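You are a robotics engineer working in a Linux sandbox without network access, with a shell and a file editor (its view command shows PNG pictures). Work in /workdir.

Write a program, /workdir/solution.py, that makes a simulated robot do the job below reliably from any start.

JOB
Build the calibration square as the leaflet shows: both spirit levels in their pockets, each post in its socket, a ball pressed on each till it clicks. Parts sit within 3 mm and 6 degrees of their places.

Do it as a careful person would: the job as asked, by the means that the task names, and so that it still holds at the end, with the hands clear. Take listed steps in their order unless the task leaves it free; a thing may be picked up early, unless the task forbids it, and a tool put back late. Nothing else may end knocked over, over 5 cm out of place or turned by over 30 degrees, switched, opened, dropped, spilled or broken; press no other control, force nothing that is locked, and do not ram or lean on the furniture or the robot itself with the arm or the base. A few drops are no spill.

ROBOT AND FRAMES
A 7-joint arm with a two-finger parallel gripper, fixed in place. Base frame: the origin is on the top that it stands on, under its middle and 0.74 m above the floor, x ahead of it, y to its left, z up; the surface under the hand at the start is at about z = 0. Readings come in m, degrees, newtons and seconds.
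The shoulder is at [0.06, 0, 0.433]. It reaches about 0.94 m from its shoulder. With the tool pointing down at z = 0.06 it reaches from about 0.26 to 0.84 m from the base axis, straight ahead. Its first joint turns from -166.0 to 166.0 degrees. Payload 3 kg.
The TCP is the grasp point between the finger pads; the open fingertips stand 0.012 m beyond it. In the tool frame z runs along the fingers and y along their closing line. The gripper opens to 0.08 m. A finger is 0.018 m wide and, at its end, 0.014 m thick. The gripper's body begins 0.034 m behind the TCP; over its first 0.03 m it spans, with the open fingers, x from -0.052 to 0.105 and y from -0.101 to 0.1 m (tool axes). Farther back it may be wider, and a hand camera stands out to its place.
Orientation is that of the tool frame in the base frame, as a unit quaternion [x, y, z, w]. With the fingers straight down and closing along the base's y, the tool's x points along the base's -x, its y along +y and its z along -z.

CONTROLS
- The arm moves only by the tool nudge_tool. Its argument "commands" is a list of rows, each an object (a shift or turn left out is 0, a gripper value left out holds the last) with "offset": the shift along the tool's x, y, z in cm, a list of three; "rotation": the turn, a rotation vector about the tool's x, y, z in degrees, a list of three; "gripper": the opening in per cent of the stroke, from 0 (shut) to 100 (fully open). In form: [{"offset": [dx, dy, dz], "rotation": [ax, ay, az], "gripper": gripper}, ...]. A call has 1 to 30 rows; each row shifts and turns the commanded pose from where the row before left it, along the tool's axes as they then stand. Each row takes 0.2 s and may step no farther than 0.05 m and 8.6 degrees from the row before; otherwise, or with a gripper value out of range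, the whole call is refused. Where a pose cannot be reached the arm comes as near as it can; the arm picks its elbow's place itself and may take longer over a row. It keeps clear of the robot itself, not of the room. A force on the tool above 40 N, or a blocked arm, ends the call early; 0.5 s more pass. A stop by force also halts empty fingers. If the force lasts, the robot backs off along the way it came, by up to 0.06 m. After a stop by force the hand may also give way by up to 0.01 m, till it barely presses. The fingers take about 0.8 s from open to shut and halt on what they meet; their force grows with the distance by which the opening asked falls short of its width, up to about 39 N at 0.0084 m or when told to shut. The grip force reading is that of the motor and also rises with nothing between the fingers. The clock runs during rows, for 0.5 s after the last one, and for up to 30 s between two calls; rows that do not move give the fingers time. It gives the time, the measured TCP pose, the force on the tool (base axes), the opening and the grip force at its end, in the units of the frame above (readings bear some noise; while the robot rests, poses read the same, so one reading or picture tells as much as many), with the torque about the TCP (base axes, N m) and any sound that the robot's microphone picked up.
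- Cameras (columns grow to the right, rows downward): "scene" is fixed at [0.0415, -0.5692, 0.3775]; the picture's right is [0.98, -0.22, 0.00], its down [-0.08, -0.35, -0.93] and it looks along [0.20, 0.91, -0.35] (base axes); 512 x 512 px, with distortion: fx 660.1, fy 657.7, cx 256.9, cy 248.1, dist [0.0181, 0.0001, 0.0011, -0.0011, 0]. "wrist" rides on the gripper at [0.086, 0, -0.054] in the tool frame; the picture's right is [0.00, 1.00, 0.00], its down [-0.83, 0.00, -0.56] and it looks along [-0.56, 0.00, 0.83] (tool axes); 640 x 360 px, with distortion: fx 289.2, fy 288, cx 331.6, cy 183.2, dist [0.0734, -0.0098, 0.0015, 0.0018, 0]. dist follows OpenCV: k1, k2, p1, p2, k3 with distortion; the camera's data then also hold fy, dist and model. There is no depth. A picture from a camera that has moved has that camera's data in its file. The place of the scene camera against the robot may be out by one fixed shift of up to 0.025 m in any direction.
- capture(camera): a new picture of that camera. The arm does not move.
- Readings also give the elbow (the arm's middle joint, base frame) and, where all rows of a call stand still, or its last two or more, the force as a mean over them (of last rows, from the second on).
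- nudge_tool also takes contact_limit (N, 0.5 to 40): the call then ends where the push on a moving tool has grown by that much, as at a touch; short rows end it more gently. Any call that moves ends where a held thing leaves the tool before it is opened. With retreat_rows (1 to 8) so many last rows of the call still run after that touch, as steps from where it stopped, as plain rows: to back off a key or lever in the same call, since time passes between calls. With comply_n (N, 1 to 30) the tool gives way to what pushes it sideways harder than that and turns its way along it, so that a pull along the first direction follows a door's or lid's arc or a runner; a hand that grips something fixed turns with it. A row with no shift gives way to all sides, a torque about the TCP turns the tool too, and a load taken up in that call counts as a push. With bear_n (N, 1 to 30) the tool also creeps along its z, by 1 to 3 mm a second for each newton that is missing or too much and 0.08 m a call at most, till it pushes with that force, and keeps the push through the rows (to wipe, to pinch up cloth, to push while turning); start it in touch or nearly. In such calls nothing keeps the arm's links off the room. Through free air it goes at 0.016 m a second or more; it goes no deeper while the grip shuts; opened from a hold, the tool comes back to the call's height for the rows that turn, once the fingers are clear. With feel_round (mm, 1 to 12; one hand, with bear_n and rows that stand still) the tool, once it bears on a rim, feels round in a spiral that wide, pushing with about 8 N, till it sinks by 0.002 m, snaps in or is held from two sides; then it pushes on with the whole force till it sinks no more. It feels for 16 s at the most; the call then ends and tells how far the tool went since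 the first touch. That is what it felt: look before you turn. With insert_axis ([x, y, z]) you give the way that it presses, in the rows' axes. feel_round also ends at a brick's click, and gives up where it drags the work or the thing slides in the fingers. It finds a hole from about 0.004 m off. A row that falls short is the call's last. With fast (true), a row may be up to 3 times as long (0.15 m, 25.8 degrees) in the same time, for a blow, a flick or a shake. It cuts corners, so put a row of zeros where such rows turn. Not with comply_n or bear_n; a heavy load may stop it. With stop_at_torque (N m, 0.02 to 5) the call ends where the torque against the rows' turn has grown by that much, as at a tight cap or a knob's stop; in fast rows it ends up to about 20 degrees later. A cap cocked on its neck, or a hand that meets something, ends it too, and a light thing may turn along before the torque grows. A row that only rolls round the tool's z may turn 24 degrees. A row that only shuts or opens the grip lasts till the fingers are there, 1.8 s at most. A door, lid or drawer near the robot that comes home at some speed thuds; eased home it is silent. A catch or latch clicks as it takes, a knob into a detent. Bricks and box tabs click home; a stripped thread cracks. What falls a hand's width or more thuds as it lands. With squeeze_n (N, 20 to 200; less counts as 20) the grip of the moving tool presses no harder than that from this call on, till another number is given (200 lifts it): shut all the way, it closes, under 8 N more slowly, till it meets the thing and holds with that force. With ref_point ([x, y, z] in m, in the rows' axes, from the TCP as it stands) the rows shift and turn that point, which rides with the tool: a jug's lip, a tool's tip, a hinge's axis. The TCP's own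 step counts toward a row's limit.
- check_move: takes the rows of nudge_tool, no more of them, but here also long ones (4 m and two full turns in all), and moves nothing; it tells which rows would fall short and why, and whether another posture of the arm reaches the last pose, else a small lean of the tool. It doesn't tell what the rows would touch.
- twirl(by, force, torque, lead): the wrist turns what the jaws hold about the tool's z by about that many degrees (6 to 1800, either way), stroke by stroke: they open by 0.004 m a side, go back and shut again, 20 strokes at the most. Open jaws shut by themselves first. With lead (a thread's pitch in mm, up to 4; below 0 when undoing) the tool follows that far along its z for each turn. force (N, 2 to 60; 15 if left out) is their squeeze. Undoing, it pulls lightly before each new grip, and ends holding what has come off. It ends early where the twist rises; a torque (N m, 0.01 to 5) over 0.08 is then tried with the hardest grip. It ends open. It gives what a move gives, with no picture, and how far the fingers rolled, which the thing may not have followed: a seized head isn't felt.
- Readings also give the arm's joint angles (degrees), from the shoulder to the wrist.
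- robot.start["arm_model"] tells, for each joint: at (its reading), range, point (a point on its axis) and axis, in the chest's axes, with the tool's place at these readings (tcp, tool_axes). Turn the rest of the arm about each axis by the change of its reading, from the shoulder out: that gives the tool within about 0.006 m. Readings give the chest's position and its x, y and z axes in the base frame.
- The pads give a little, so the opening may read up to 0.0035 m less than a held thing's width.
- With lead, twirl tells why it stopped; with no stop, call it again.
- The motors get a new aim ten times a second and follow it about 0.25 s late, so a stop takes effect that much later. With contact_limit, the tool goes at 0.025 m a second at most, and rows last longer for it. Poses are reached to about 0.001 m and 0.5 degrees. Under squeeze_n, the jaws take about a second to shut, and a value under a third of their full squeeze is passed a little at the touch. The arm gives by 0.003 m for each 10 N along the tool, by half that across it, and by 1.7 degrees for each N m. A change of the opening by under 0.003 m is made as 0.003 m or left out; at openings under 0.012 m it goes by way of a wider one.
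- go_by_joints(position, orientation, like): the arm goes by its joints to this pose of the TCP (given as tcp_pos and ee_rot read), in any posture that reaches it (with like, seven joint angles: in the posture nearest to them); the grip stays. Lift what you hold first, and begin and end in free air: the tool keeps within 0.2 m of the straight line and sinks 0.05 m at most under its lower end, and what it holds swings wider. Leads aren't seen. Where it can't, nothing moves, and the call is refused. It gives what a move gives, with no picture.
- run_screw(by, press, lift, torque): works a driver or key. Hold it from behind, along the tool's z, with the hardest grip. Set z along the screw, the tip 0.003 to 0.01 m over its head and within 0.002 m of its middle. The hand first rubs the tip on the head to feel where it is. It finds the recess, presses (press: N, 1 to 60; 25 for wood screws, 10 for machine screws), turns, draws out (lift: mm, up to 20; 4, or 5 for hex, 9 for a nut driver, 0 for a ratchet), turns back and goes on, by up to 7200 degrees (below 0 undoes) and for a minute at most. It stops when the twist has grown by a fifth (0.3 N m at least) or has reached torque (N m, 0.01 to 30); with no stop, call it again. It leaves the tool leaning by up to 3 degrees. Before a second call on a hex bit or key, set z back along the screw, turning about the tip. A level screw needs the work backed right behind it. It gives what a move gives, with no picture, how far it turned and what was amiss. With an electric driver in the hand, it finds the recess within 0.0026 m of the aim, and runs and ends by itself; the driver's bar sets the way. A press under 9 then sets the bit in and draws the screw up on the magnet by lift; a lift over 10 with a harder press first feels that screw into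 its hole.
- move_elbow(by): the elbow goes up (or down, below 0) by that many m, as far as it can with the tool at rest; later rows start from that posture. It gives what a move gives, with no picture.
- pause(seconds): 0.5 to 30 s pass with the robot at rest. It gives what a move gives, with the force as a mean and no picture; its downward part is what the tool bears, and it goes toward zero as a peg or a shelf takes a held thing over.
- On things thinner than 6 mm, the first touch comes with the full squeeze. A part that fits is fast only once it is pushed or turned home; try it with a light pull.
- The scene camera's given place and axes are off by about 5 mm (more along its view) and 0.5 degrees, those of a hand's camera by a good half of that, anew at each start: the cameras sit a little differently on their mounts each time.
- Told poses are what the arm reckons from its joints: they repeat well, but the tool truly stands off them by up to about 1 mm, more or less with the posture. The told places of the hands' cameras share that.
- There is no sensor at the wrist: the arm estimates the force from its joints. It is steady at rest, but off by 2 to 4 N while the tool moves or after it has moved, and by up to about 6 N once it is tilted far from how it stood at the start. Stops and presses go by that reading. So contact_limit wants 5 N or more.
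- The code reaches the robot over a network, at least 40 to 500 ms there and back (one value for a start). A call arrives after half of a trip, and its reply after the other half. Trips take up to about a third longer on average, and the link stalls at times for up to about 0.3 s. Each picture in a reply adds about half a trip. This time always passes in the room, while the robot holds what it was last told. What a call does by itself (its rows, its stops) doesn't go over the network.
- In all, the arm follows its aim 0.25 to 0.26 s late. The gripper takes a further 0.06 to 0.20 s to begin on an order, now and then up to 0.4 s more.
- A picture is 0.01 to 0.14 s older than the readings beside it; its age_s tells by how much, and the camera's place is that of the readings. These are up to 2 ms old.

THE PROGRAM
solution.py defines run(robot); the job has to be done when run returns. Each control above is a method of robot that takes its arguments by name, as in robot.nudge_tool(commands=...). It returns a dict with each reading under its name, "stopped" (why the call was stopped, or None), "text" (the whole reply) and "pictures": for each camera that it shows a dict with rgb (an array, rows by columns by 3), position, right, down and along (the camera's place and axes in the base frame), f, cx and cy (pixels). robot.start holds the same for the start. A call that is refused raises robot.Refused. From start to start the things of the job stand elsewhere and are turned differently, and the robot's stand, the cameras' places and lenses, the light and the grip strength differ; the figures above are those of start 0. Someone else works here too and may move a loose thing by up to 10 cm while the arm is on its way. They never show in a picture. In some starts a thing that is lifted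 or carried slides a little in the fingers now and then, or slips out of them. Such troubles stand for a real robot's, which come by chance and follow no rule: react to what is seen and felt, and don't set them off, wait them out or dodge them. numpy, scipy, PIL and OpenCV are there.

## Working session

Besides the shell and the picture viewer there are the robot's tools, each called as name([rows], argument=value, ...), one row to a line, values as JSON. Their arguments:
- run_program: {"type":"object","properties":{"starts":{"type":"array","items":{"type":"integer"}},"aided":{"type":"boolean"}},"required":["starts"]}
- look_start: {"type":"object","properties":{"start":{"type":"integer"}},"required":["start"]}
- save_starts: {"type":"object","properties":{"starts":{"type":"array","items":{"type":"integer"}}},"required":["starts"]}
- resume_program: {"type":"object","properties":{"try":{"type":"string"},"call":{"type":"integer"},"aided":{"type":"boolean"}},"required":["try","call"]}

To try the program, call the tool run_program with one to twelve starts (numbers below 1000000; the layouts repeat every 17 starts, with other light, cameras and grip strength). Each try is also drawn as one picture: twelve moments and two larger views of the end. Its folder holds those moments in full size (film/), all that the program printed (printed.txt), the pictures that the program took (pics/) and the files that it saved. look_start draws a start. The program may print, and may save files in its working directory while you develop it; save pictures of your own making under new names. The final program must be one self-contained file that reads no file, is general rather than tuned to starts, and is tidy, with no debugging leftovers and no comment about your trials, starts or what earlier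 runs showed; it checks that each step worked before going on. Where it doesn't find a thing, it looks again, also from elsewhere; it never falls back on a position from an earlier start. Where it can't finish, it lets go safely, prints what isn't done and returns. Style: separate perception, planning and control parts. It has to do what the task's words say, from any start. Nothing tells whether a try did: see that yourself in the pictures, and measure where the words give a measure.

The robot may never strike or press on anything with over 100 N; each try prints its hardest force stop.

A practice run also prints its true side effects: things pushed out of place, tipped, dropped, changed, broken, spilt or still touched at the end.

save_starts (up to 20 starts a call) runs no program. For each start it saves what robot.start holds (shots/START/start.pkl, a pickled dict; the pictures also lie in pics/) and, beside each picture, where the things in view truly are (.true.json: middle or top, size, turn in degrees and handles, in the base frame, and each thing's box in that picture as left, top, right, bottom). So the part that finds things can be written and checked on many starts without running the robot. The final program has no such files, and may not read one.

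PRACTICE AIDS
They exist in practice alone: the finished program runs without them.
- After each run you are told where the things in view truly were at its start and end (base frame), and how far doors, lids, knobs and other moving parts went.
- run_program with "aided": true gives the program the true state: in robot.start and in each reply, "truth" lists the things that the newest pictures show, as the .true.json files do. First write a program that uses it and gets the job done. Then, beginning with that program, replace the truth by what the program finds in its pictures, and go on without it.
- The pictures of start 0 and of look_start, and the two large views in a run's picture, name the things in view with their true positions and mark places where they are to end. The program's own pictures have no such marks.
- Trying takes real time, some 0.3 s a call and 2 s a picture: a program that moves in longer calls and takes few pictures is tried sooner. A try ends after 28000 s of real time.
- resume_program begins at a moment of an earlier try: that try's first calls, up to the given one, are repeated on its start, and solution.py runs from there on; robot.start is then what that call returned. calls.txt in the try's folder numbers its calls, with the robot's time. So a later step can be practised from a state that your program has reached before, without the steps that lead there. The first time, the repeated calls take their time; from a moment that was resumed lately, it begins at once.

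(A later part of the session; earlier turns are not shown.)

```bash
cd /workdir/dev; cat src/30_finding.py src/32_parts.py
```

```text
# ----- Finding the large things -----

def ground_grid(centre, reach, cell, z):
    steps = np.arange(-round(reach / cell), round(reach / cell) + 1) * cell
    return np.stack(np.broadcast_arrays(centre[0] + steps[:, None], centre[1] + steps, z), axis=-1)


def sharpness(eye, points):
    """How finely a camera at `eye` sees the table at these points: 1 from 0.3 m straight above."""
    way = eye - points
    return 0.09 * way[..., 2] / np.linalg.norm(way, axis=-1) ** 3


def mosaic(views, picture_of, grid, blockers, treat=lambda flat: flat):
    """The views' pictures laid out on a level grid and averaged, and how well each cell was seen."""
    total, weights = 0.0, 1e-6
    for view in views:
        coarse = grid[::4, ::4]
        seen = view.sees(coarse.reshape(-1, 3), blockers).reshape(coarse.shape[:2])
        weight = (cv2.erode(seen.astype(np.uint8), np.ones((2, 2))) * sharpness(view.eye, coarse)).astype(np.float32)
        weight = np.kron(weight, np.ones((4, 4), np.float32))[:len(grid), :len(grid)]
        total = total + weight * treat(sample(picture_of(view), view.project(grid)))
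        weights = weights + weight
    return total / weights, weights


def best_placement(evidence, weights, grid, footprint):
    """The flat pose at which a footprint holds the most evidence and the band round it the least, and that lead."""
    evidence = np.where(weights > 0.02, evidence, 0.3).astype(np.float32)
    cell = grid[1, 0, 0] - grid[0, 0, 0]
    patch = ground_grid((0, 0), np.linalg.norm(footprint.corners(), axis=2).max() + 0.02, cell, 0.005)
    best = (None, 0.0)
    for yaw in np.radians(np.arange(0, 360, 4)):
        gap = footprint.at(flat_pose(0, 0, 0, yaw)).distance(patch.reshape(-1, 3)).reshape(patch.shape[:2])
        inside, band = gap == 0, (gap > 0.005) & (gap < 0.018)
        lead = cv2.filter2D(evidence, -1, (inside / inside.sum() - band / band.sum()).astype(np.float32))
        if lead.max() > best[1]:
            best = (flat_pose(*grid.reshape(-1, 3)[lead.argmax(), :2], 0, yaw), lead.max())
    return best


def find_frame(world, views, calibrate):
    """Finds the dark L and, with `calibrate`, from its sockets the camera's true place on its mount."""
    mount, former_mount = views[0].mount, views[0].mount.copy()
    if calibrate:
        mount[:] = 0
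    grid, blockers = ground_grid((0.3, 0), 0.8, 0.004, BAR_TOP), world.tall_solids()
    darkness, weights = mosaic(views, lambda view: np.clip(np.log(0.9 * WHITE / (view.shade("light") + 1)), 0, 1), grid, blockers)
    guess, lead = best_placement(darkness, weights, grid, FRAME_BARS)
    if lead > 0.3:
        bars = [Outline(corners, "dark") for corners in FRAME_BARS.corners()]
        rough = fit_outlines(views, bars, guess, [0.01, 0.01, 0, 0, 0, 0.05], blockers, (8, 6, 4), calibrate)
        fit = fit_outlines(views, world.frame.outlines, rough.pose, [0.005, 0.005, 0.0005, 0, 0, 0.03], blockers, (5, 4, 3, 2, 2), calibrate)
        if fit.support > (0.55 if calibrate else 0.4):
            world.frame.pose = fit.pose
            return
    mount[:] = former_mount


def find_boards(world, views):
    """Finds the two wooden boards and tells them apart by their sizes."""
    grid, blockers = ground_grid(world.frame.pose[:3, 3], 0.8, 0.004, 0.014), STAND + world.solids(world.post_board, world.ball_board)
    wood, weights = mosaic(views, lambda view: view.mask("wood"), grid, world.tall_solids())
    boards, footprint = (world.post_board, world.ball_board), Boxes([pose()], [(0.105, 0.023, 0.01)])
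    for board in boards:
        board.pose = None
    for _ in boards:
        guess, lead = best_placement(wood, weights, grid, footprint)
        if lead < 0.45:
            return
        wood[footprint.at(guess).distance(grid.reshape(-1, 3)).reshape(wood.shape) < 0.015] = 0
        fits = {board: fit_outlines(views, board.outlines, guess, [0.01, 0.01, 0, 0, 0, 0.05], blockers, (8, 6, 4, 3, 2))
                for board in boards if board.pose is None}
        board = max(fits, key=lambda option: fits[option].support)
        if fits[board].support > 0.4:
            board.pose = fits[board].pose


def meeting_points(eye_a, rays_a, eye_b, rays_b):
    """Where pairs of rays come nearest to each other, and by how much they miss; without end if nearly parallel."""
    cosine, apart = (rays_a * rays_b).sum(-1), eye_b - eye_a
    along_a, along_b, sine2 = rays_a @ apart, rays_b @ apart, np.maximum(1 - cosine ** 2, 1e-9)
    near_a = eye_a + rays_a * ((along_a - cosine * along_b) / sine2)[..., None]
    near_b = eye_b + rays_b * ((cosine * along_a - along_b) / sine2)[..., None]
    return (near_a + near_b) / 2, np.where(sine2 > 0.12 ** 2, np.linalg.norm(near_a - near_b, axis=-1), np.inf)


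def raised_features(views):
    """The places of features that two views share and that stand well above the table: mostly the leaflet's print."""
    sift, features, found = cv2.SIFT_create(1200), [], [np.zeros((0, 3))]
    for view in views:
        keys, descriptors = sift.detectAndCompute(np.clip(view.shade("light"), 0, 255).astype(np.uint8), None)
        if len(keys) > 2:
            features.append((view.eye, view.rays([key.pt for key in keys]), descriptors))
    for (eye_a, rays_a, marks_a), (eye_b, rays_b, marks_b) in combinations(features, 2):
        pairs = np.array([(best.queryIdx, best.trainIdx) for best, second in cv2.BFMatcher().knnMatch(marks_a, marks_b, 2)
                          if best.distance < 0.8 * second.distance], int).reshape(-1, 2)
        points, miss = meeting_points(eye_a, rays_a[pairs[:, 0]], eye_b, rays_b[pairs[:, 1]])
        found.append(points[(miss < 0.002) & (points[:, 2] > 0.04) & (points[:, 2] < 0.27)])
    return np.vstack(found)


def find_leaflet(world, views):
    """Finds the sloping plane of the print, then slides the page along it till its edges fit."""
    points, frame = raised_features(views), world.frame.pose[:3, 3]
    points = points[(STAND.distance(points) > 0.02) & (np.linalg.norm(points - frame, axis=1) < 0.8)]
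    best = (np.zeros(len(points), bool), 0.0, 0.0)
    for yaw in np.radians(np.arange(0, 360, 1.0)):
        foot = points @ flat_pose(0, 0, 0, yaw)[:3, 1] - points[:, 2] / np.tan(LEAFLET_SLOPE)
        together = np.abs(foot - foot[::max(1, len(foot) // 80), None]) < 0.005
        if together.size and together.sum(1).max() > best[0].sum():
            on_page = together[together.sum(1).argmax()]
            best = (on_page, yaw, foot[on_page].mean())
    on_page, yaw, foot = best
    if on_page.sum() < 25:
        return
    plane = flat_pose(0, 0, 0, yaw) @ pose((0, foot, 0))
    low, high = np.percentile(points[on_page] @ plane[:3, 0], (3, 97))
    room = max(0.0, (LEAFLET_WIDTH - (high - low)) / 2)
    fits = [fit_outlines(views, world.leaflet.outlines, plane @ pose(((low + high) / 2 + along, 0, 0)),
                         [0.008, 0.004, 0, 0, 0, 0.03], STAND, (7, 4, 2), axes=plane[:3, :3])
            for along in np.arange(-room, room + 0.006, 0.012)]
    fit = max(fits, key=lambda option: option.support)
    if fit.support > 0.5:
        world.leaflet.pose, world.wall = fit.pose, wall_behind(fit.pose)


# ----- Finding the parts -----

WELL_SEEN = 0.55
BALL_LIKE = 0.4
COLLAR_EVIDENCE = 1.3


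def occluders(world, part=None):
    """What may hide a part: all other solids, shrunk so that they do not hide what merely touches them."""
    return STAND + world.solids(part).grown(-0.001)


def best_views(views, point, blockers, count=6):
    """The views that show a point from nearest by."""
    showing = [view for view in views if view.sees(point[None], blockers, border=8)[0]]
    return sorted(showing, key=lambda view: np.linalg.norm(view.eye - point))[:count]


def resting_pose(world, part, T):
    """The nearest pose in which a post or a level can rest, and how far it may be from that; T if there is none."""
    x, y, z = T[:3, 3]
    floor, lean = world.floor_under(T[None, :3, 3])[0], lean_of(T)
    if part.kind == "post" and lean < np.radians(8):
        heights = np.array([SPIGOT, POST_BOARD_TOP, SOCKET_TOP])
        return pose((x, y, heights[np.abs(heights - z).argmin()])), [0.004, 0.004, 0.001, 0.012, 0.012, 0]
    if part.kind == "post" and abs(lean - np.pi / 2) < np.radians(5) and abs(z - floor - POST_RADIUS) < 0.004:
        return pose_along((x, y, floor + POST_RADIUS), T[:3, 2] * (1, 1, 0)), [0.004, 0.004, 0.001, 0.01, 0.01, 0.1]
    if part.kind == "level" and abs(T[2, 0]) < 0.1 and abs(z - floor - LEVEL_HALF[2]) < 0.004:
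        roll = np.round(np.arctan2(T[2, 1], T[2, 2]) / (np.pi / 2)) * np.pi / 2
        return flat_pose(x, y, floor + LEVEL_HALF[2], yaw_of(T)) @ pose(turn=roll * EX), [0.004, 0.004, 0.001, 0, 0, 0.1]
    return T, [0.003, 0.003, 0.003, 0.1, 0.1, 0.1]


def blob_rays(view, colour):
    """The rays through the middles of the patches of one colour."""
    _, _, stats, middles = cv2.connectedComponentsWithStats(view.mask(colour).astype(np.uint8))
    middles = middles[1:][stats[1:, cv2.CC_STAT_AREA] >= 8]
    return view.rays(middles) if len(middles) else np.zeros((0, 3))


def coloured_spots(views, colour, blockers):
    """Places near the table that show a colour in two views or more, those seen most often first."""
    rays, points = [(view.eye, blob_rays(view, colour)) for view in views], [np.zeros((0, 3))]
    for (eye_a, rays_a), (eye_b, rays_b) in combinations(rays, 2):
        meeting, miss = meeting_points(eye_a, rays_a[:, None], eye_b, rays_b[None])
        points.append(meeting[(miss < 0.008) & (meeting[..., 2] > -0.008) & (meeting[..., 2] < 0.15)])
    points, spots = np.vstack(points), []
    points = points[blockers.distance(points) > 0.008]
    while len(points) and len(spots) < 5:
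        close = np.linalg.norm(points[:, None] - points, axis=2) < 0.014
        group = close[close.sum(1).argmax()]
        spots.append(np.median(points[group], axis=0))
        points = points[~group]
    return spots


def painted_surface(part):
    """Points on the coloured faces of a level or a post, and their normals, each as long as its patch is large."""
    if part.kind == "level":
        normals = np.repeat([EY, -EY, UP, -UP], 6, axis=0)
        return LEVEL_HALF[1] * normals + np.tile([-0.017, -0.012, -0.007, 0.007, 0.012, 0.017], 4)[:, None] * EX, normals
    length, round_ = POST_LENGTH[part.colour], circle(1.0, 0, count=6)
    points = [POST_RADIUS * round_ + share * length * UP for share in (0.1, 0.3, 0.5, 0.7, 0.9)] + [0.0042 * round_ + length * UP]
    return np.vstack(points), np.vstack(5 * [round_ * length / 0.013] + [np.tile(UP, (6, 1))])


def colour_fill(views, part, poses, blockers):
    """For each pose, the share of the part that shows its colour. Faces seen at a slant count little, for they mirror the room."""
    poses = np.asarray(poses)
    points, normals = (vectors @ np.swapaxes(poses[:, :3, :3], 1, 2) for vectors in painted_surface(part))
    points += poses[:, None, :3, 3]
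    hits, seen = 0.15, 0.5
    for view in views:
        weight = np.maximum((unit(normals) * unit(view.eye - points)).sum(2), 0) ** 3 * np.linalg.norm(normals, axis=2)
        weight[weight > 0] *= view.sees(points[weight > 0], blockers)
        hits = hits + (weight * sample(view.mask(part.colour), view.project(points))).sum(1)
        seen = seen + weight.sum(1)
    return hits / seen


def fit_coloured(world, part, views, guess, reaches=(6, 4, 2.5, 2), least_fill=0.14):
    """The pose of a level or a post near `guess`; no support unless the outline is filled with its colour."""
    start, spread = resting_pose(world, part, guess)
    fit = fit_outlines(views, part.outlines[:1], start, spread, occluders(world, part), reaches)
    return fit if colour_fill(views, part, [fit.pose], occluders(world, part))[0] > least_fill else Fit(guess, 0.0, fit.seen)


def post_holes(world):
    """The mouths of the frame's sockets and of the post board's holes."""
    holes = [apply(world.frame.pose, (*socket, SOCKET_TOP)) for socket in SOCKETS.values()]
    if world.post_board.pose is not None:
        holes += [apply(world.post_board.pose, (x, 0, POST_BOARD_TOP)) for x in BOARD_STATIONS]
    return np.array(holes)


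def likely_poses(world, part, spot):
    """Sets of poses that a level or a post with its middle near `spot` may have, the likeliest set first."""
    level_axes = circle(1.0, 0, count=72)[:36]
    floor = world.floor_under(spot[None])[0]
    if part.kind == "level":
        along = pose(turn=-np.pi / 2 * EY)
        yield [pose_along((*spot[:2], floor + LEVEL_HALF[2]), axis) @ along for axis in level_axes]
    else:
        along = pose(-POST_LENGTH[part.colour] / 2 * UP)
        yield [pose(min(post_holes(world), key=lambda hole: np.linalg.norm(hole - spot)))]
        yield [pose_along((*spot[:2], floor + POST_RADIUS), axis) @ along for axis in level_axes]
    yield [pose_along(spot, axis) @ along for axis in directions(1200)[:600]]


def fit_at_spot(world, part, views, spot):
    """The best fit of a level or a post whose middle is near `spot`."""
    blockers, best = occluders(world, part), Fit(None, 0.0, 0.0)
    for handicap, poses in zip((0, 0.08, 0.16), likely_poses(world, part, spot)):
        fill = colour_fill(views, part, poses, blockers)
        if fill.max() > 0.4 and best.support < 0.75:
            fit = fit_coloured(world, part, views, poses[fill.argmax()], (8, 6, 4, 2.5, 2), 0.5)
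            best = fit if fit.support - handicap > best.support else best
    if part.kind == "post" and best.support and lean_of(best.pose) > np.radians(45):
        ends = (best.pose, best.pose @ pose(POST_LENGTH[part.colour] * UP, np.pi * EY))
        best = best._replace(pose=max(ends, key=lambda T: steel_contrast(views, part, T, blockers)))
    return best


def steel_contrast(views, post, T, blockers):
    """The mean contrast along the outlines of a post's spigot and pin, which tells its two ends apart."""
    contrasts = [edge_offsets(view, shade, view.project(apply(T, points)), normals, 1.0)[1] for view in views
                 for shade, _, points, normals in list(visible_contours(view, post.outlines, T, blockers))[1:] if len(points)]
    return np.minimum(np.concatenate(contrasts), 4 * EDGE_CONTRAST).mean() if contrasts else 0.0


def edge_directions(flat):
    """The edges of a laid-out picture as complex numbers whose angle is twice their direction."""
    flat = cv2.GaussianBlur(np.log(flat + 8), (0, 0), 0.6)
    slope = cv2.Sobel(flat, -1, 1, 0, scale=1 / 8) + 1j * cv2.Sobel(flat, -1, 0, 1, scale=1 / 8)
    return (slope ** 2 / (np.abs(slope) + 1e-6) / (np.abs(slope) + 0.025)).mean(2)


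def round_spots(world, views):
    """Places on the table and on the boards that are ringed by edges as a ball is, the roundest first."""
    cell, spots = 0.002, []
    patch = ground_grid((0, 0), 0.02, cell, 0)
    offset = patch[..., 1] + 1j * patch[..., 0]
    ring = np.exp(-((np.abs(offset) - BALL_RADIUS - 0.0005) / 0.002) ** 2)
    kernel = ring * np.exp(2j * np.angle(offset)) / ring.sum()
    for place, reach, floor in ((world.frame, 0.8, 0.0), (world.ball_board, 0.12, BALL_BOARD_TOP), (world.post_board, 0.12, POST_BOARD_TOP)):
        if place.pose is not None:
            grid = ground_grid(place.pose[:3, 3], reach, cell, floor + BALL_HEIGHT)
            edges, weights = mosaic(views, lambda view: view.rgb, grid, world.tall_solids(), edge_directions)
            roundness = sum(cv2.filter2D(take(edges).astype(np.float32), -1, take(kernel).astype(np.float32)) for take in (np.real, np.imag))
            peaks = (roundness == cv2.dilate(roundness, np.ones((7, 7)))) & (roundness > 0.1) & (weights > 0.1)
            points = grid[peaks]
            free = (world.floor_under(points) == floor) & (world.solids(world.ball_board, world.post_board).distance(points) > 0.004)
            spots += zip(roundness[peaks][free], points[free])
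    return [spot for _, spot in sorted(spots, key=lambda item: -item[0])[:40]]


def across_sight(view, centres):
    """For each centre: the ray to it, and two unit vectors across that ray."""
    ray = unit(centres - view.eye)[:, None]
    right = unit(np.cross(ray, UP + 1e-6 * EX))
    return ray, right, np.cross(right, ray)


def ball_shading(view, centres, blockers):
    """How well the picture round each centre matches a grey ball lit from above, over its own soft shadow."""
    u, v = ground_grid((0, 0), 1.8, 0.2, 0).reshape(-1, 3).T[:2]
    u, v = u[np.hypot(u, v) < 1.85], v[np.hypot(u, v) < 1.85]
    ray, right, above = across_sight(view, centres)
    across = u[:, None] * right + v[:, None] * above
    height = across[..., 2] - ray[..., 2] * np.sqrt(np.maximum(1 - u * u - v * v, 0))
    to_floor = across - ray * (across[..., 2:] + BALL_HEIGHT / BALL_RADIUS) / np.minimum(ray[..., 2:], -0.1)
    inside = np.clip((1.08 - np.hypot(u, v)) / 0.16, 0, 1)
    expected = inside * (0.71 + 0.36 * height) + (1 - inside) * (1 - 1.1 / (to_floor ** 2).sum(2) ** 2)
    points = centres[:, None] + BALL_RADIUS * across
    rgb = sample(view.rgb, view.project(points))
    light = rgb.mean(2)
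    usual = np.percentile(light[:, inside == 1], 70, axis=1, keepdims=True)
    black, grey = light < 0.4 * usual, (np.ptp(rgb, axis=2) < 0.17 * light + 4) & (rgb[..., 1] < 1.05 * light + 2)
    middle = len(centres) // 2
    behind = centres[middle] + 0.9 * BALL_RADIUS * to_floor[middle]
    shown = view.sees(points[middle], blockers) & ((inside == 1) | ~blockers.hide(view.eye, behind))
    weight = shown * (grey | (inside == 1)) * ~black + 1e-9
    a, b = (values - np.average(values, 1, weight, keepdims=True) for values in (light, expected))
    match = (weight * a * b).sum(1) / np.sqrt((weight * (a * a + (0.025 * usual) ** 2)).sum(1) * (weight * b * b).sum(1) + 1e-9)
    plain = (grey | black)[:, inside == 1].mean(1) - np.maximum(black[:, inside == 1].mean(1) - 0.35, 0)
    return match * plain ** 2 * (usual[:, 0] > 0.25 * WHITE)


def ball_rim(view, centres, blockers):
    """For each centre, how much of a ball's outline round it lies on a sharp edge."""
    _, right, above = across_sight(view, centres)
    ring = circle(BALL_RADIUS, 0, count=64)
    points = centres[:, None] + ring[:, :1] * right + ring[:, 1:2] * above
    pixels = view.project(points)
    outward = unit(pixels - pixels.mean(1, keepdims=True))
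    step = sum(weight * sample(view.rgb, pixels + offset * outward) for offset, weight in ((-3, -0.5), (-1, 1.5), (1, -1.5), (3, 0.5)))
    contrast = np.sqrt((step.reshape(len(centres), -1, 4, 3).mean(2) ** 2).mean(2))
    shown = view.sees(points[len(centres) // 2], blockers).reshape(-1, 4).all(1)
    return np.clip(contrast / EDGE_CONTRAST - 0.4, 0, 1) @ shown / max(shown.sum(), len(shown) / 2)


def fit_ball(world, ball, views, guess):
    """Where a ball rests near `guess`, by its shading and its rim. The support is how much more it is like a ball there than beside."""
    blockers, centre = occluders(world, ball), guess[:3, 3]

    def mean(measure, centres):
        scores = [measure(view, centres.reshape(-1, 3), blockers) for view in views]
        return np.average(scores, 0, [sharpness(view.eye, centre) for view in views]).reshape(centres.shape[:-1])

    centres = ground_grid(centre, 0.008, 0.0005, centre[2])
    shading = zoom(mean(ball_shading, centres[::4, ::4]), len(centres) / len(centres[::4]), order=1)
    centre = centres.reshape(-1, 3)[(shading + mean(ball_rim, centres)).argmax()]
    around = np.insert(circle(0.011, centre[2], centre[:2], 16), 8, centre, axis=0)
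    likeness = (mean(ball_shading, around) + mean(ball_rim, around)) / 2
    return Fit(shifted(guess, centre - guess[:3, 3]), likeness[8] - max(0.0, np.delete(likeness, 8).max()) / 2, 1.0)


def collar_pose(world, ball, views, T):
    """T turned so that the ball's collar covers the most black in the views. Unless that is much, the ball stands on it."""
    centre, blockers = T[:3, 3], occluders(world, ball)
    collar = np.vstack([circle(0.0025, -BALL_HEIGHT, count=6), circle(0.0043, -BALL_HEIGHT, count=12), circle(0.0052, -0.0092, count=18)])
    facing = np.vstack([np.tile(-UP, (18, 1)), circle(1.0, 0, count=18)])
    poses = np.array([pose_along(centre, axis) for axis in directions(900)])
    points, normals = (vectors @ np.swapaxes(poses[:, :3, :3], 1, 2) for vectors in (collar, facing))
    dark_things, areas = STAND + FRAME_BARS.at(world.frame.pose), []
    for view in views:
        ray = unit(centre - view.eye)
        off_ball = np.linalg.norm(np.cross(points, ray), axis=2) > BALL_RADIUS + 0.0004
        flat = (centre + points).reshape(-1, 3)
        before_dark = (dark_things + view.fingers).grown(0.001).hide(view.eye, flat + 0.05 * ray).reshape(off_ball.shape)
        shown = view.sees(flat, blockers).reshape(off_ball.shape) & np.where(off_ball, ~before_dark, points @ ray < 0)
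        usual = np.percentile(sample(view.shade("light"), view.project(centre + 0.008 * directions(40))), 70)
        light, brown = (sample(view.shade(shade), view.project(centre + points)) for shade in ("light", "wood"))
        blackness = np.clip((0.45 - (light + 2 * np.maximum(brown, 0)) / usual) / 0.15, -1, 1)
        areas.append((shown * blackness * np.maximum(-normals @ ray, 0)).sum(1))
    black = np.average(areas, 0, [sharpness(view.eye, centre) for view in views])
    standing, lying = lean_of(poses) < np.radians(45), lean_of(poses) > np.radians(63)
    if black[lying].max() < max(0.0, black[standing].max()) + COLLAR_EVIDENCE:
        return pose(centre)
    return poses[lying][black[lying].argmax()]


def bubble_pose(world, level, views, T):
    """T rolled about the level's length so that z leaves the face with the bubble, or else the face seen least."""
    blockers, options = occluders(world, level), [T @ pose(turn=k * np.pi / 2 * EX) for k in (0, 1, -1, 2)]
    marks = np.array([(x, y, LEVEL_HALF[2]) for x in (0, -0.013, 0.013) for y in (-0.0012, 0.0012)])
    scores = []
    for option in options:
        points, score = apply(option, marks), 0.0
        for view in views:
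            facing = unit(view.eye - points[0]) @ option[:3, 2]
            if facing > 0.3 and view.sees(points, blockers).all():
                rgb = sample(view.rgb, view.project(points))
                paleness = rgb[:, 2] / (rgb[:, 1] + 1)
                score += (paleness[:2].mean() - paleness[2:].mean() - 0.08) * facing * sharpness(view.eye, points[0])
        scores.append(score)
    return options[int(np.argmax(scores))]


def fit_part(world, part, views, guess):
    """The pose of a level, a post or a ball near `guess`."""
    if part.kind != "ball":
        return fit_coloured(world, part, views, guess)
    if guess[2, 3] > SOCKET_TOP + POST_LENGTH["red"]:
        return fit_outlines(views, part.outlines[:1], guess, [0.002] * 3 + [0] * 3, occluders(world, part), (4, 2.5, 2))
    return fit_ball(world, part, views, guess)


def turned_as_seen(world, part, views, T):
    """T turned so that its z axis shows which side a ball or a level turns up."""
    return {"ball": collar_pose, "level": bubble_pose}[part.kind](world, part, views, T) if part.kind != "post" else T


def find_coloured(world, part, views):
    """Finds a level or a post: in the holes that show its colour, or wherever else that colour shows."""
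    blockers, fits = occluders(world, part), []
    spots = coloured_spots(views, part.colour, blockers.grown(-0.008) + world.tall_solids())
    if part.kind == "post":
        holes = post_holes(world)
        fill = colour_fill(views, part, [pose(hole) for hole in holes], blockers)
        spots = [hole + POST_LENGTH[part.colour] / 2 * UP for hole in holes[fill > 0.4]] + spots
    for spot in spots:
        showing = best_views(views, spot, blockers)
        if len(showing) >= 2 and not any(fit.support > 0.75 for fit in fits):
            fits.append(fit_at_spot(world, part, showing, spot))
    fits = [fit for fit in fits if fit.support > WELL_SEEN]
    if fits:
        T = max(fits, key=lambda fit: fit.support).pose
        part.pose = turned_as_seen(world, part, best_views(views, T[:3, 3], blockers), T)


def find_balls(world, wanted, views):
    found = []
    for spot in round_spots(world, views):
        showing = best_views(views, spot, occluders(world), 4)
        if len(showing) >= 2 and np.linalg.norm(showing[0].eye - spot) < 0.55 and within_reach(spot[None])[0]:
            found.append((fit_ball(world, wanted[0], showing, pose(spot)), showing))
    for fit, showing in sorted(found, key=lambda item: -item[0].support):
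        vacant = world.solids(world.ball_board, world.post_board).distance(fit.pose[None, :3, 3])[0] > 0.005
        if wanted and vacant and fit.support > BALL_LIKE:
            ball = wanted.pop(0)
            ball.pose = collar_pose(world, ball, showing, fit.pose)


def within_reach(points):
    """Whether these places on the table are neither too far for the arm nor well under its stand."""
    covered = Boxes(STAND.poses[:1], STAND.halves[:1] + (-0.03, -0.03, 1)).distance(points) == 0
    return (np.linalg.norm(points - SHOULDER, axis=1) < 1.02) & ~covered
```

```bash
cd /workdir/dev; cat src/34_tracking.py src/40_planning.py src/42_looking.py
```

```text
# ----- Keeping the world up to date -----

def refit(world, thing, views, guess):
    """A thing's fit to the views near the pose `guess`, or None if they show too little of that place."""
    blockers, middle = occluders(world, thing), apply(guess, thing.body.poses[0, :3, 3])
    showing = views if thing is world.frame else best_views(views, middle, blockers, 4 if thing in world.parts else 12)
    if sum(sharpness(view.eye, middle) for view in showing) < 0.5:
        return None
    if thing in world.parts:
        fit = fit_part(world, thing, showing, guess)
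    else:
        fit = fit_outlines(showing, thing.outlines, flat_pose(*guess[:2, 3], 0, yaw_of(guess)), [0.004, 0.004, 0.0003, 0, 0, 0.03], blockers, (5, 3, 2))
    return fit if fit.seen * len(showing) > 0.35 else None


def check_thing(world, thing, views):
    """Refines a thing's pose from the views that show it; forgets the pose if they show that it is not there."""
    fit = refit(world, thing, views, thing.pose)
    if fit is None:
        return
    if fit.support < {"ball": BALL_LIKE, "level": 0.6, "post": 0.5}.get(thing.kind, 0.4):
        thing.forget()
    elif thing in world.parts:
        thing.pose = turned_as_seen(world, thing, best_views(views, thing.middle, occluders(world, thing), 4), fit.pose)
    else:
        thing.pose = fit.pose


def sits_at(world, part, place, view):
    """Whether one view shows the part within 3 mm and 6 degrees of the place; None if it cannot tell."""
    fit = refit(world, part, [view], place.holder.pose @ place.offset)
    if fit is None:
        return None
    askew = np.linalg.norm(turn_between(place.pose, fit.pose)) if part.kind == "level" else lean_of(fit.pose)
    reach = 0.005 if part.kind == "ball" else 0.003
    return fit.support > 0.35 and gap_between(fit.pose, place.pose) < reach and askew < np.radians(6)


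def check_place(world, place, views):
    """Frees a place that the views show without its part, and notes a missing part that they show in it."""
    part = place.occupant or next((part for part in place.parts if part in world.missing and part.last_seen is not None), None)
    if part is None or not place.ready or any(other.pose is not None and other is not part and gap_between(other.pose, place.pose) < 0.01 for other in place.parts):
        return
    showing = best_views(views, place.pose[:3, 3], occluders(world, part), 4)
    verdicts = [sits_at(world, part, place, view) for view in showing]
    if part.place is place and verdicts.count(False) >= 2 and not any(verdicts):
        part.forget()
    elif part.place is None and verdicts.count(True) > max(1, verdicts.count(False)):
        part.pose = turned_as_seen(world, part, showing, place.pose)
        part.place = place if part.kind != "ball" and lean_of(part.pose) < 0.1 else None


def update_world(world, views, calibrate=False):
    """Checks the known things against fresh views and looks in them for the others."""
    if world.frame.pose is not None and not calibrate:
        check_thing(world, world.frame, views)
    if world.frame.pose is None or calibrate:
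        find_frame(world, views, calibrate)
    if world.frame.pose is None:
        return
    if world.leaflet.pose is None:
        find_leaflet(world, views)
    world.settle()
    for thing in [world.post_board, world.ball_board] + world.parts:
        if thing.pose is not None and thing.place is None:
            check_thing(world, thing, views)
    for place in world.places:
        check_place(world, place, views)
    if world.post_board.pose is None or world.ball_board.pose is None:
        find_boards(world, views)
    for part in sorted(world.levels + list(world.posts.values()), key=lambda part: -POST_LENGTH.get(part.colour, 0)):
        if part in world.missing:
            find_coloured(world, part, views)
    world.settle()
    lost_balls = [ball for ball in world.balls if ball in world.missing]
    if lost_balls:
        find_balls(world, lost_balls, views)


def is_gone(world, thing, view):
    """Whether this view plainly does not show a thing where it was."""
    fit = refit(world, thing, [view], thing.pose)
    return fit is not None and fit.support < (0.35 if thing.kind == "ball" else 0.25)


def track(world, thing, views):
    """A finer fit of the thing that the hand is nearing, to the views from its way. It keeps its spin about its own axis."""
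    start, blockers = thing.pose, occluders(world, thing)
    if thing.kind == "ball":
        rough = fit_part(world, thing, views[:2], start)
        fine = fit_outlines(views[1:], thing.outlines[:1], rough.pose, [0.001] * 3 + [0] * 3, blockers, (4, 2.5, 2)) if views[1:] else rough
        return rough._replace(pose=fine.pose)
    flat = thing not in world.parts or (thing.kind == "level" and np.abs(start[2, 1:3]).max() > 0.999)
    turns = [0, 0, 0.05] if flat else [0.015, 0.015, 0] if lean_of(start) < np.radians(8) else [0.03, 0.03, 0.05]
    return fit_outlines(views, thing.outlines[:1] if thing in world.parts else thing.outlines, start,
                        [0.003, 0.003, 0.001] + turns, blockers, (7, 4, 2.5, 2))


def lies_as_thought(world, part, views):
    """Whether these near views agree on which side a part turns up. If not, the part's pose is put right."""
    seen = turned_as_seen(world, part, views, part.pose)
    agree = seen[:3, 2] @ part.pose[:3, 2] > np.cos(np.radians(15))
    part.pose = part.pose if agree else seen
    return agree


def fit_hold(view, hold):
    """How a part now sits between the fingers, and the support for that. It may have slid down or turned about the closing line."""
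    part, start, axes = hold.part, view.tool @ hold.offset, view.tool[:3, :3]
    outlines = part.outlines if part.kind == "ball" else part.outlines[:1]
    fit = fit_outlines([view], outlines, start, [0.0004, 0.001, 0.0004, 0.02, 0.015, 0.02 * (part.kind == "level")], reaches=(7, 4, 2.5, 2), axes=axes)
    if fit.support < 0.5 or np.linalg.norm(((fit.pose - start)[:3, 3] @ axes)[::2]) > 0.001:
        ahead = unit(np.cross(axes[:, 1], -UP))
        slid = fit_outlines([view], outlines, start, [0.0005, 0.001, 0.004, 0.02, 0.08, 0], reaches=(16, 10, 6, 4, 2.5, 2),
                            axes=np.column_stack([ahead, axes[:, 1], np.cross(ahead, axes[:, 1])]))
        fit = slid if slid.support > fit.support - 0.05 else fit
    return fit._replace(pose=inverse(view.tool) @ fit.pose)


# =============================================================================================
# Planning
# =============================================================================================

ROOMY = 0.03
JOINT_MARGIN = np.radians([4, 4, 4, 1.5, 4, 3, 8])
STRAIGHT_ELBOW = np.radians(27)


def elbow_up_posture(tools):
    """The joints that bring the tool near each pose with the arm in one upright plane."""
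    wrist = tools[:, :3, 3] - WRIST_TO_TCP * tools[:, :3, 2] - SHOULDER
    heading = np.arctan2(wrist[:, 1], wrist[:, 0])
    lean = np.arctan2(tools[:, 0, 2] * np.cos(heading) + tools[:, 1, 2] * np.sin(heading), -tools[:, 2, 2])
    out = np.hypot(wrist[:, 0], wrist[:, 1]) - LINKS[6][0] * np.cos(lean)
    rise = wrist[:, 2] - LINKS[6][0] * np.sin(lean)
    crank, upper, fore = LINKS[3][0], LINKS[2][1], LINKS[4][1]
    a, b = np.hypot(upper, crank), np.hypot(fore, crank)
    span = np.clip(np.hypot(out, rise), 0.2, a + b - 0.004)
    joints = np.zeros((len(tools), 7))
    joints[:, 0] = heading
    joints[:, 1] = np.arctan2(out, rise) - np.arccos((a * a + span ** 2 - b * b) / (2 * a * span)) - np.arctan2(crank, upper)
    joints[:, 3] = np.pi - np.arccos((a * a + b * b - span ** 2) / (2 * a * b)) + STRAIGHT_ELBOW
    joints[:, 5] = np.pi - joints[:, 1] - joints[:, 3] - lean
    rest = np.swapaxes(link_frames(joints)[:, -1, :3, :3], 1, 2) @ tools[:, :3, :3]
    roll, middle = np.arctan2(rest[:, 1, 0] - rest[:, 0, 1], rest[:, 0, 0] + rest[:, 1, 1]), JOINT_RANGE[6].mean()
    joints[:, 6] = (roll - middle + np.pi) % (2 * np.pi) - np.pi + middle
    return joints


def solve_joints(tools, near=None):
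    """Joints for a stack of tool poses, and which of the poses they reach."""
    joints = elbow_up_posture(tools) if near is None else np.array(np.broadcast_to(near, (len(tools), 7)))
    low, high = JOINT_RANGE[:, 0] + JOINT_MARGIN, JOINT_RANGE[:, 1] - JOINT_MARGIN
    low[3] = STRAIGHT_ELBOW + np.radians(9)
    open_ = np.arange(len(tools))
    for _ in range(30):
        if not len(open_):
            break
        joints[open_] = np.clip(joints[open_], low, high)
        frames, goals = link_frames(joints[open_]), tools[open_]
        turn = Rotation.from_matrix(goals[:, :3, :3] @ np.swapaxes(frames[:, -1, :3, :3], 1, 2)).as_rotvec()
        error = np.hstack([goals[:, :3, 3] - frames[:, -1, :3, 3], 0.3 * turn])
        off = np.linalg.norm(error, axis=1) > 3e-4
        open_, frames, error = open_[off], frames[off], error[off]
        axes = frames[:, :7, :3, 2] * JOINT_SIGN[:, None]
        effect = np.concatenate([np.cross(axes, frames[:, -1:, :3, 3] - frames[:, :7, :3, 3]), 0.3 * axes], axis=2)
        step = (effect @ np.linalg.solve(np.swapaxes(effect, 1, 2) @ effect + 5e-5 * np.eye(6), error[..., None]))[..., 0]
        joints[open_] += step * np.minimum(1, 0.3 / (np.abs(step).max(1, keepdims=True) + 1e-9))
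    reached = np.ones(len(tools), bool)
    reached[open_] = False
    return joints, reached


def posture_cost(joints):
    """Grows as the arm stretches, twists out of its plane or nears a joint's end."""
    room = np.minimum(joints - JOINT_RANGE[:, 0], JOINT_RANGE[:, 1] - joints)
    cramped = np.maximum(0, 1 - room / np.radians([20, 15, 20, 8, 20, 15, 25])) ** 2
    stretched = np.maximum(0, 1 - (joints[..., 3] - STRAIGHT_ELBOW) / np.radians(35)) ** 2
    return 1.5 * cramped.sum(-1) + 3 * stretched + 0.6 * (joints[..., 2] ** 2 + joints[..., 4] ** 2)


def clearance(moving, fixed):
    """For each of a stack of box sets, a lower bound of its gap to the fixed boxes; ROOMY at most."""
    gaps = np.full(len(moving.poses), ROOMY)
    centres, radii = moving.poses[..., :3, 3], np.linalg.norm(moving.halves, axis=1)
    for T, half in zip(fixed.poses, fixed.halves):
        outside = np.maximum(np.abs((centres - T[:3, 3]) @ T[:3, :3]) - half, 0)
        stack, box = np.nonzero((np.linalg.norm(outside, axis=-1) - radii < gaps[:, None]) & (gaps[:, None] > 0))
        if not len(stack):
            continue
        own = np.swapaxes(moving.poses[stack, box, :3, :3], 1, 2)
        other = np.broadcast_to(T[:3, :3].T, own.shape)
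        apart = centres[stack, box] - T[:3, 3]
        axes = np.concatenate([own, other, unit(np.cross(own[:, :, None], other[:, None]).reshape(-1, 9, 3))], axis=1)
        gap = (np.abs(axes @ apart[..., None]) - np.abs(axes @ np.swapaxes(own, 1, 2)) @ moving.halves[box, :, None]
               - np.abs(axes @ T[:3, :3]) @ half[:, None])
        np.minimum.at(gaps, stack, gap.max((1, 2)))
    return gaps


def lowest(boxes):
    """The height of the lowest corner of a box set, or of each in a stack."""
    return (boxes.poses[..., 2, 3] - (np.abs(boxes.poses[..., 2, :3]) * boxes.halves).sum(-1)).min(-1)


def arm_clearance(joints, obstacles):
    frames = link_frames(joints)
    links = [boxes.at(frames[:, k]) for k, boxes in FOREARM.items()]
    arm = links[0] + links[1] + links[2]
    return np.minimum.reduce([clearance(arm, obstacles), lowest(arm), clearance(links[2], STAND) + 0.01])


def body_clearance(joints, hand, obstacles):
    """The gap that arm and hand keep to the obstacles, the table and the robot's stand in each posture."""
    hand = hand.at(link_frames(joints)[:, -1])
    return np.minimum.reduce([clearance(hand, obstacles + STAND), lowest(hand), arm_clearance(joints, obstacles)])


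def joint_line(start, end):
    """Closely spaced postures from one to another."""
    count = int(np.abs(end - start) @ [0.8, 0.8, 0.5, 0.6, 0.3, 0.3, 0.12] / 0.012) + 2
    return np.linspace(start, end, count)


def raised_posture(joints, height):
    """A posture with the tool at least this high, drawn toward mid reach where it has to be."""
    tool = link_frames(joints)[-1]
    rise = np.array([0, 0, max(0.0, height - tool[2, 3])])
    out = (tool[:3, 3] - SHOULDER) * (1, 1, 0)
    inward = 0.52 * unit(out) - out
    options, reached = solve_joints(np.array([shifted(tool, rise + share * inward) for share in (0, 0.15, 0.35, 0.6, 1)]), joints)
    return options[reached.argmax()] if reached.any() else joints


def plan_route(start, goal, hand, obstacles):
    """Postures to pass, each on a straight line in the joints from the last, or None. Low routes come first."""
    ends = body_clearance(np.array([start, goal]), hand, obstacles)
    end_points = link_frames(np.array([start, goal]))[:, -1, :3, 3]

    def is_free(route):
        postures = np.vstack([joint_line(a, b) for a, b in zip([start] + route, route)])
        travel = np.linalg.norm(link_frames(postures)[:, -1, None, :3, 3] - end_points, axis=2)
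        needed = np.minimum((ends - 0.002 + 0.12 * travel).min(1), 0.024)
        return (body_clearance(postures, hand, obstacles) >= needed).all()

    if is_free([goal]):
        return [goal]
    for height in (0.12, 0.16, 0.2, 0.25, 0.3, 0.36, 0.43, 0.5):
        leave, arrive = raised_posture(start, height), raised_posture(goal, height)
        middle = link_frames((leave + arrive) / 2)[-1]
        between = np.array([shifted(middle, (SHOULDER + radius * unit((middle[:3, 3] - SHOULDER) * (1, 1, 0)) - middle[:3, 3]) * (1, 1, 0))
                            for radius in (0.4, 0.55)])
        detours, reached = solve_joints(between, (leave + arrive) / 2)
        for route in [[arrive], [leave], [leave, arrive]] + [[leave, detour, arrive] for detour in detours[reached]]:
            if is_free(route + [goal]):
                return route + [goal]
    return None


# ----- Where to look -----

UNSEEN_ROOM = Boxes.spanning(((-1.2, 1.2), (-1.2, 1.2), (0, 0.28)))
LOOKOUT_HEIGHT = 0.38
FULL_COVER = 1.2

Lookout = namedtuple("Lookout", "tool joints cover")


def obstacles(world):
    """What the arm has to keep clear of; till the tall leaflet is found, that is all the room near the table."""
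    return world.solids() if world.leaflet.pose is not None else UNSEEN_ROOM


def hand_boxes(world, opening):
    return PALM + finger_boxes(opening) + (world.hold.body if world.hold else Boxes())


def panorama(tool):
    """Tool poses that turn the camera all round, high over the place where the tool is."""
    position = np.append(tool[:2, 3], max(tool[2, 3], LOOKOUT_HEIGHT))
    heading = np.arctan2(position[1], position[0] - SHOULDER[0])
    return [tool_pose(position, heading + np.radians(turn), np.radians(5)) for turn in (95, 180, 270, 360)]


def cover(view, points, blockers):
    """How much a view tells of each point on the table."""
    return view.sees(points, blockers, border=12) * np.minimum(sharpness(view.eye, points), 0.6 * FULL_COVER)


def lookouts(world, centre):
    """Free tool poses round `centre` from which to view the table, and their joints."""
    reach, heights = (0.2, [LOOKOUT_HEIGHT]) if world.leaflet.pose is None else (0.42, [0.22, 0.34])
    spots = np.vstack([ground_grid(centre, reach, 0.1, z).reshape(-1, 3) for z in heights])
    radius = np.linalg.norm((spots - SHOULDER)[:, :2], axis=1)
    spots = spots[(np.linalg.norm((spots - centre)[:, :2], axis=1) < reach + 0.01) & (radius > 0.3) & (radius < 0.72)]
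    if world.leaflet.pose is not None:
        spots = spots[apply(inverse(world.leaflet.pose), spots)[:, 1] < 0]
    tools = np.array([tool_pose(spot, np.radians(yaw), np.radians(12)) for spot in spots for yaw in range(0, 360, 60)])
    joints, reached = solve_joints(tools)
    free = reached & (body_clearance(joints, hand_boxes(world, STROKE), obstacles(world)) >= ROOMY) & (posture_cost(joints) < 1.5)
    return tools[free], joints[free]


def plan_looks(world, views, hints, joints, count):
    """The next few lookouts: those that add most to what the views tell of the places where things are likely."""
    centre = world.frame.pose[:3, 3] if world.frame.pose is not None else views[0].tool[:3, 3]
    known = np.array([thing.middle for thing in world.things if thing.pose is not None and thing is not world.leaflet] + [centre])
    points = ground_grid(centre, 0.72, 0.04, 0.01).reshape(-1, 3)
    points = points[within_reach(points)]

    def nearness(anchors, width):
        return np.exp(-np.linalg.norm((points[:, None] - anchors)[..., :2], axis=2).min(1) ** 2 / (2 * width ** 2))

    interest = 0.3 * nearness(centre[None], 0.3) + nearness(known, 0.1) + (12 * nearness(np.array(hints), 0.08) if hints else 0)
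    doubtful = [part.middle for part in world.parts if part.pose is not None and part.place is None and not hints]
    points, interest = np.vstack([points, *doubtful]), np.append(interest, np.full(len(doubtful), 12.0))
    if world.leaflet.pose is None:
        points, interest = np.vstack([points, circle(0.38, 0.13, centre[:2])]), np.append(interest, np.full(32, 10.0))
    points, interest = points[interest > 0.05], interest[interest > 0.05]
    blockers = world.tall_solids()
    covered = sum(cover(view, points, blockers) for view in views)
    options = [Lookout(tool, posture, cover(views[0].from_tool(tool), points, blockers)) for tool, posture in zip(*lookouts(world, centre))]
    eyes, chosen = [view.eye for view in views], []

    def worth(option):
        eye = (option.tool @ CAMERA_IN_TOOL)[:3, 3]
        gain = interest @ (np.exp(-2 * covered / FULL_COVER) * (1 - np.exp(-2 * option.cover / FULL_COVER)))
        return gain * min(1.0, np.linalg.norm(eyes - eye, axis=1).min() / 0.08) / (1 + 0.04 * np.abs(option.joints - joints).sum())

    while options and len(chosen) < count:
        chosen.append(max(options, key=worth))
        covered, joints = covered + chosen[-1].cover, chosen[-1].joints
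        eyes.append((chosen[-1].tool @ CAMERA_IN_TOOL)[:3, 3])
    return chosen
```

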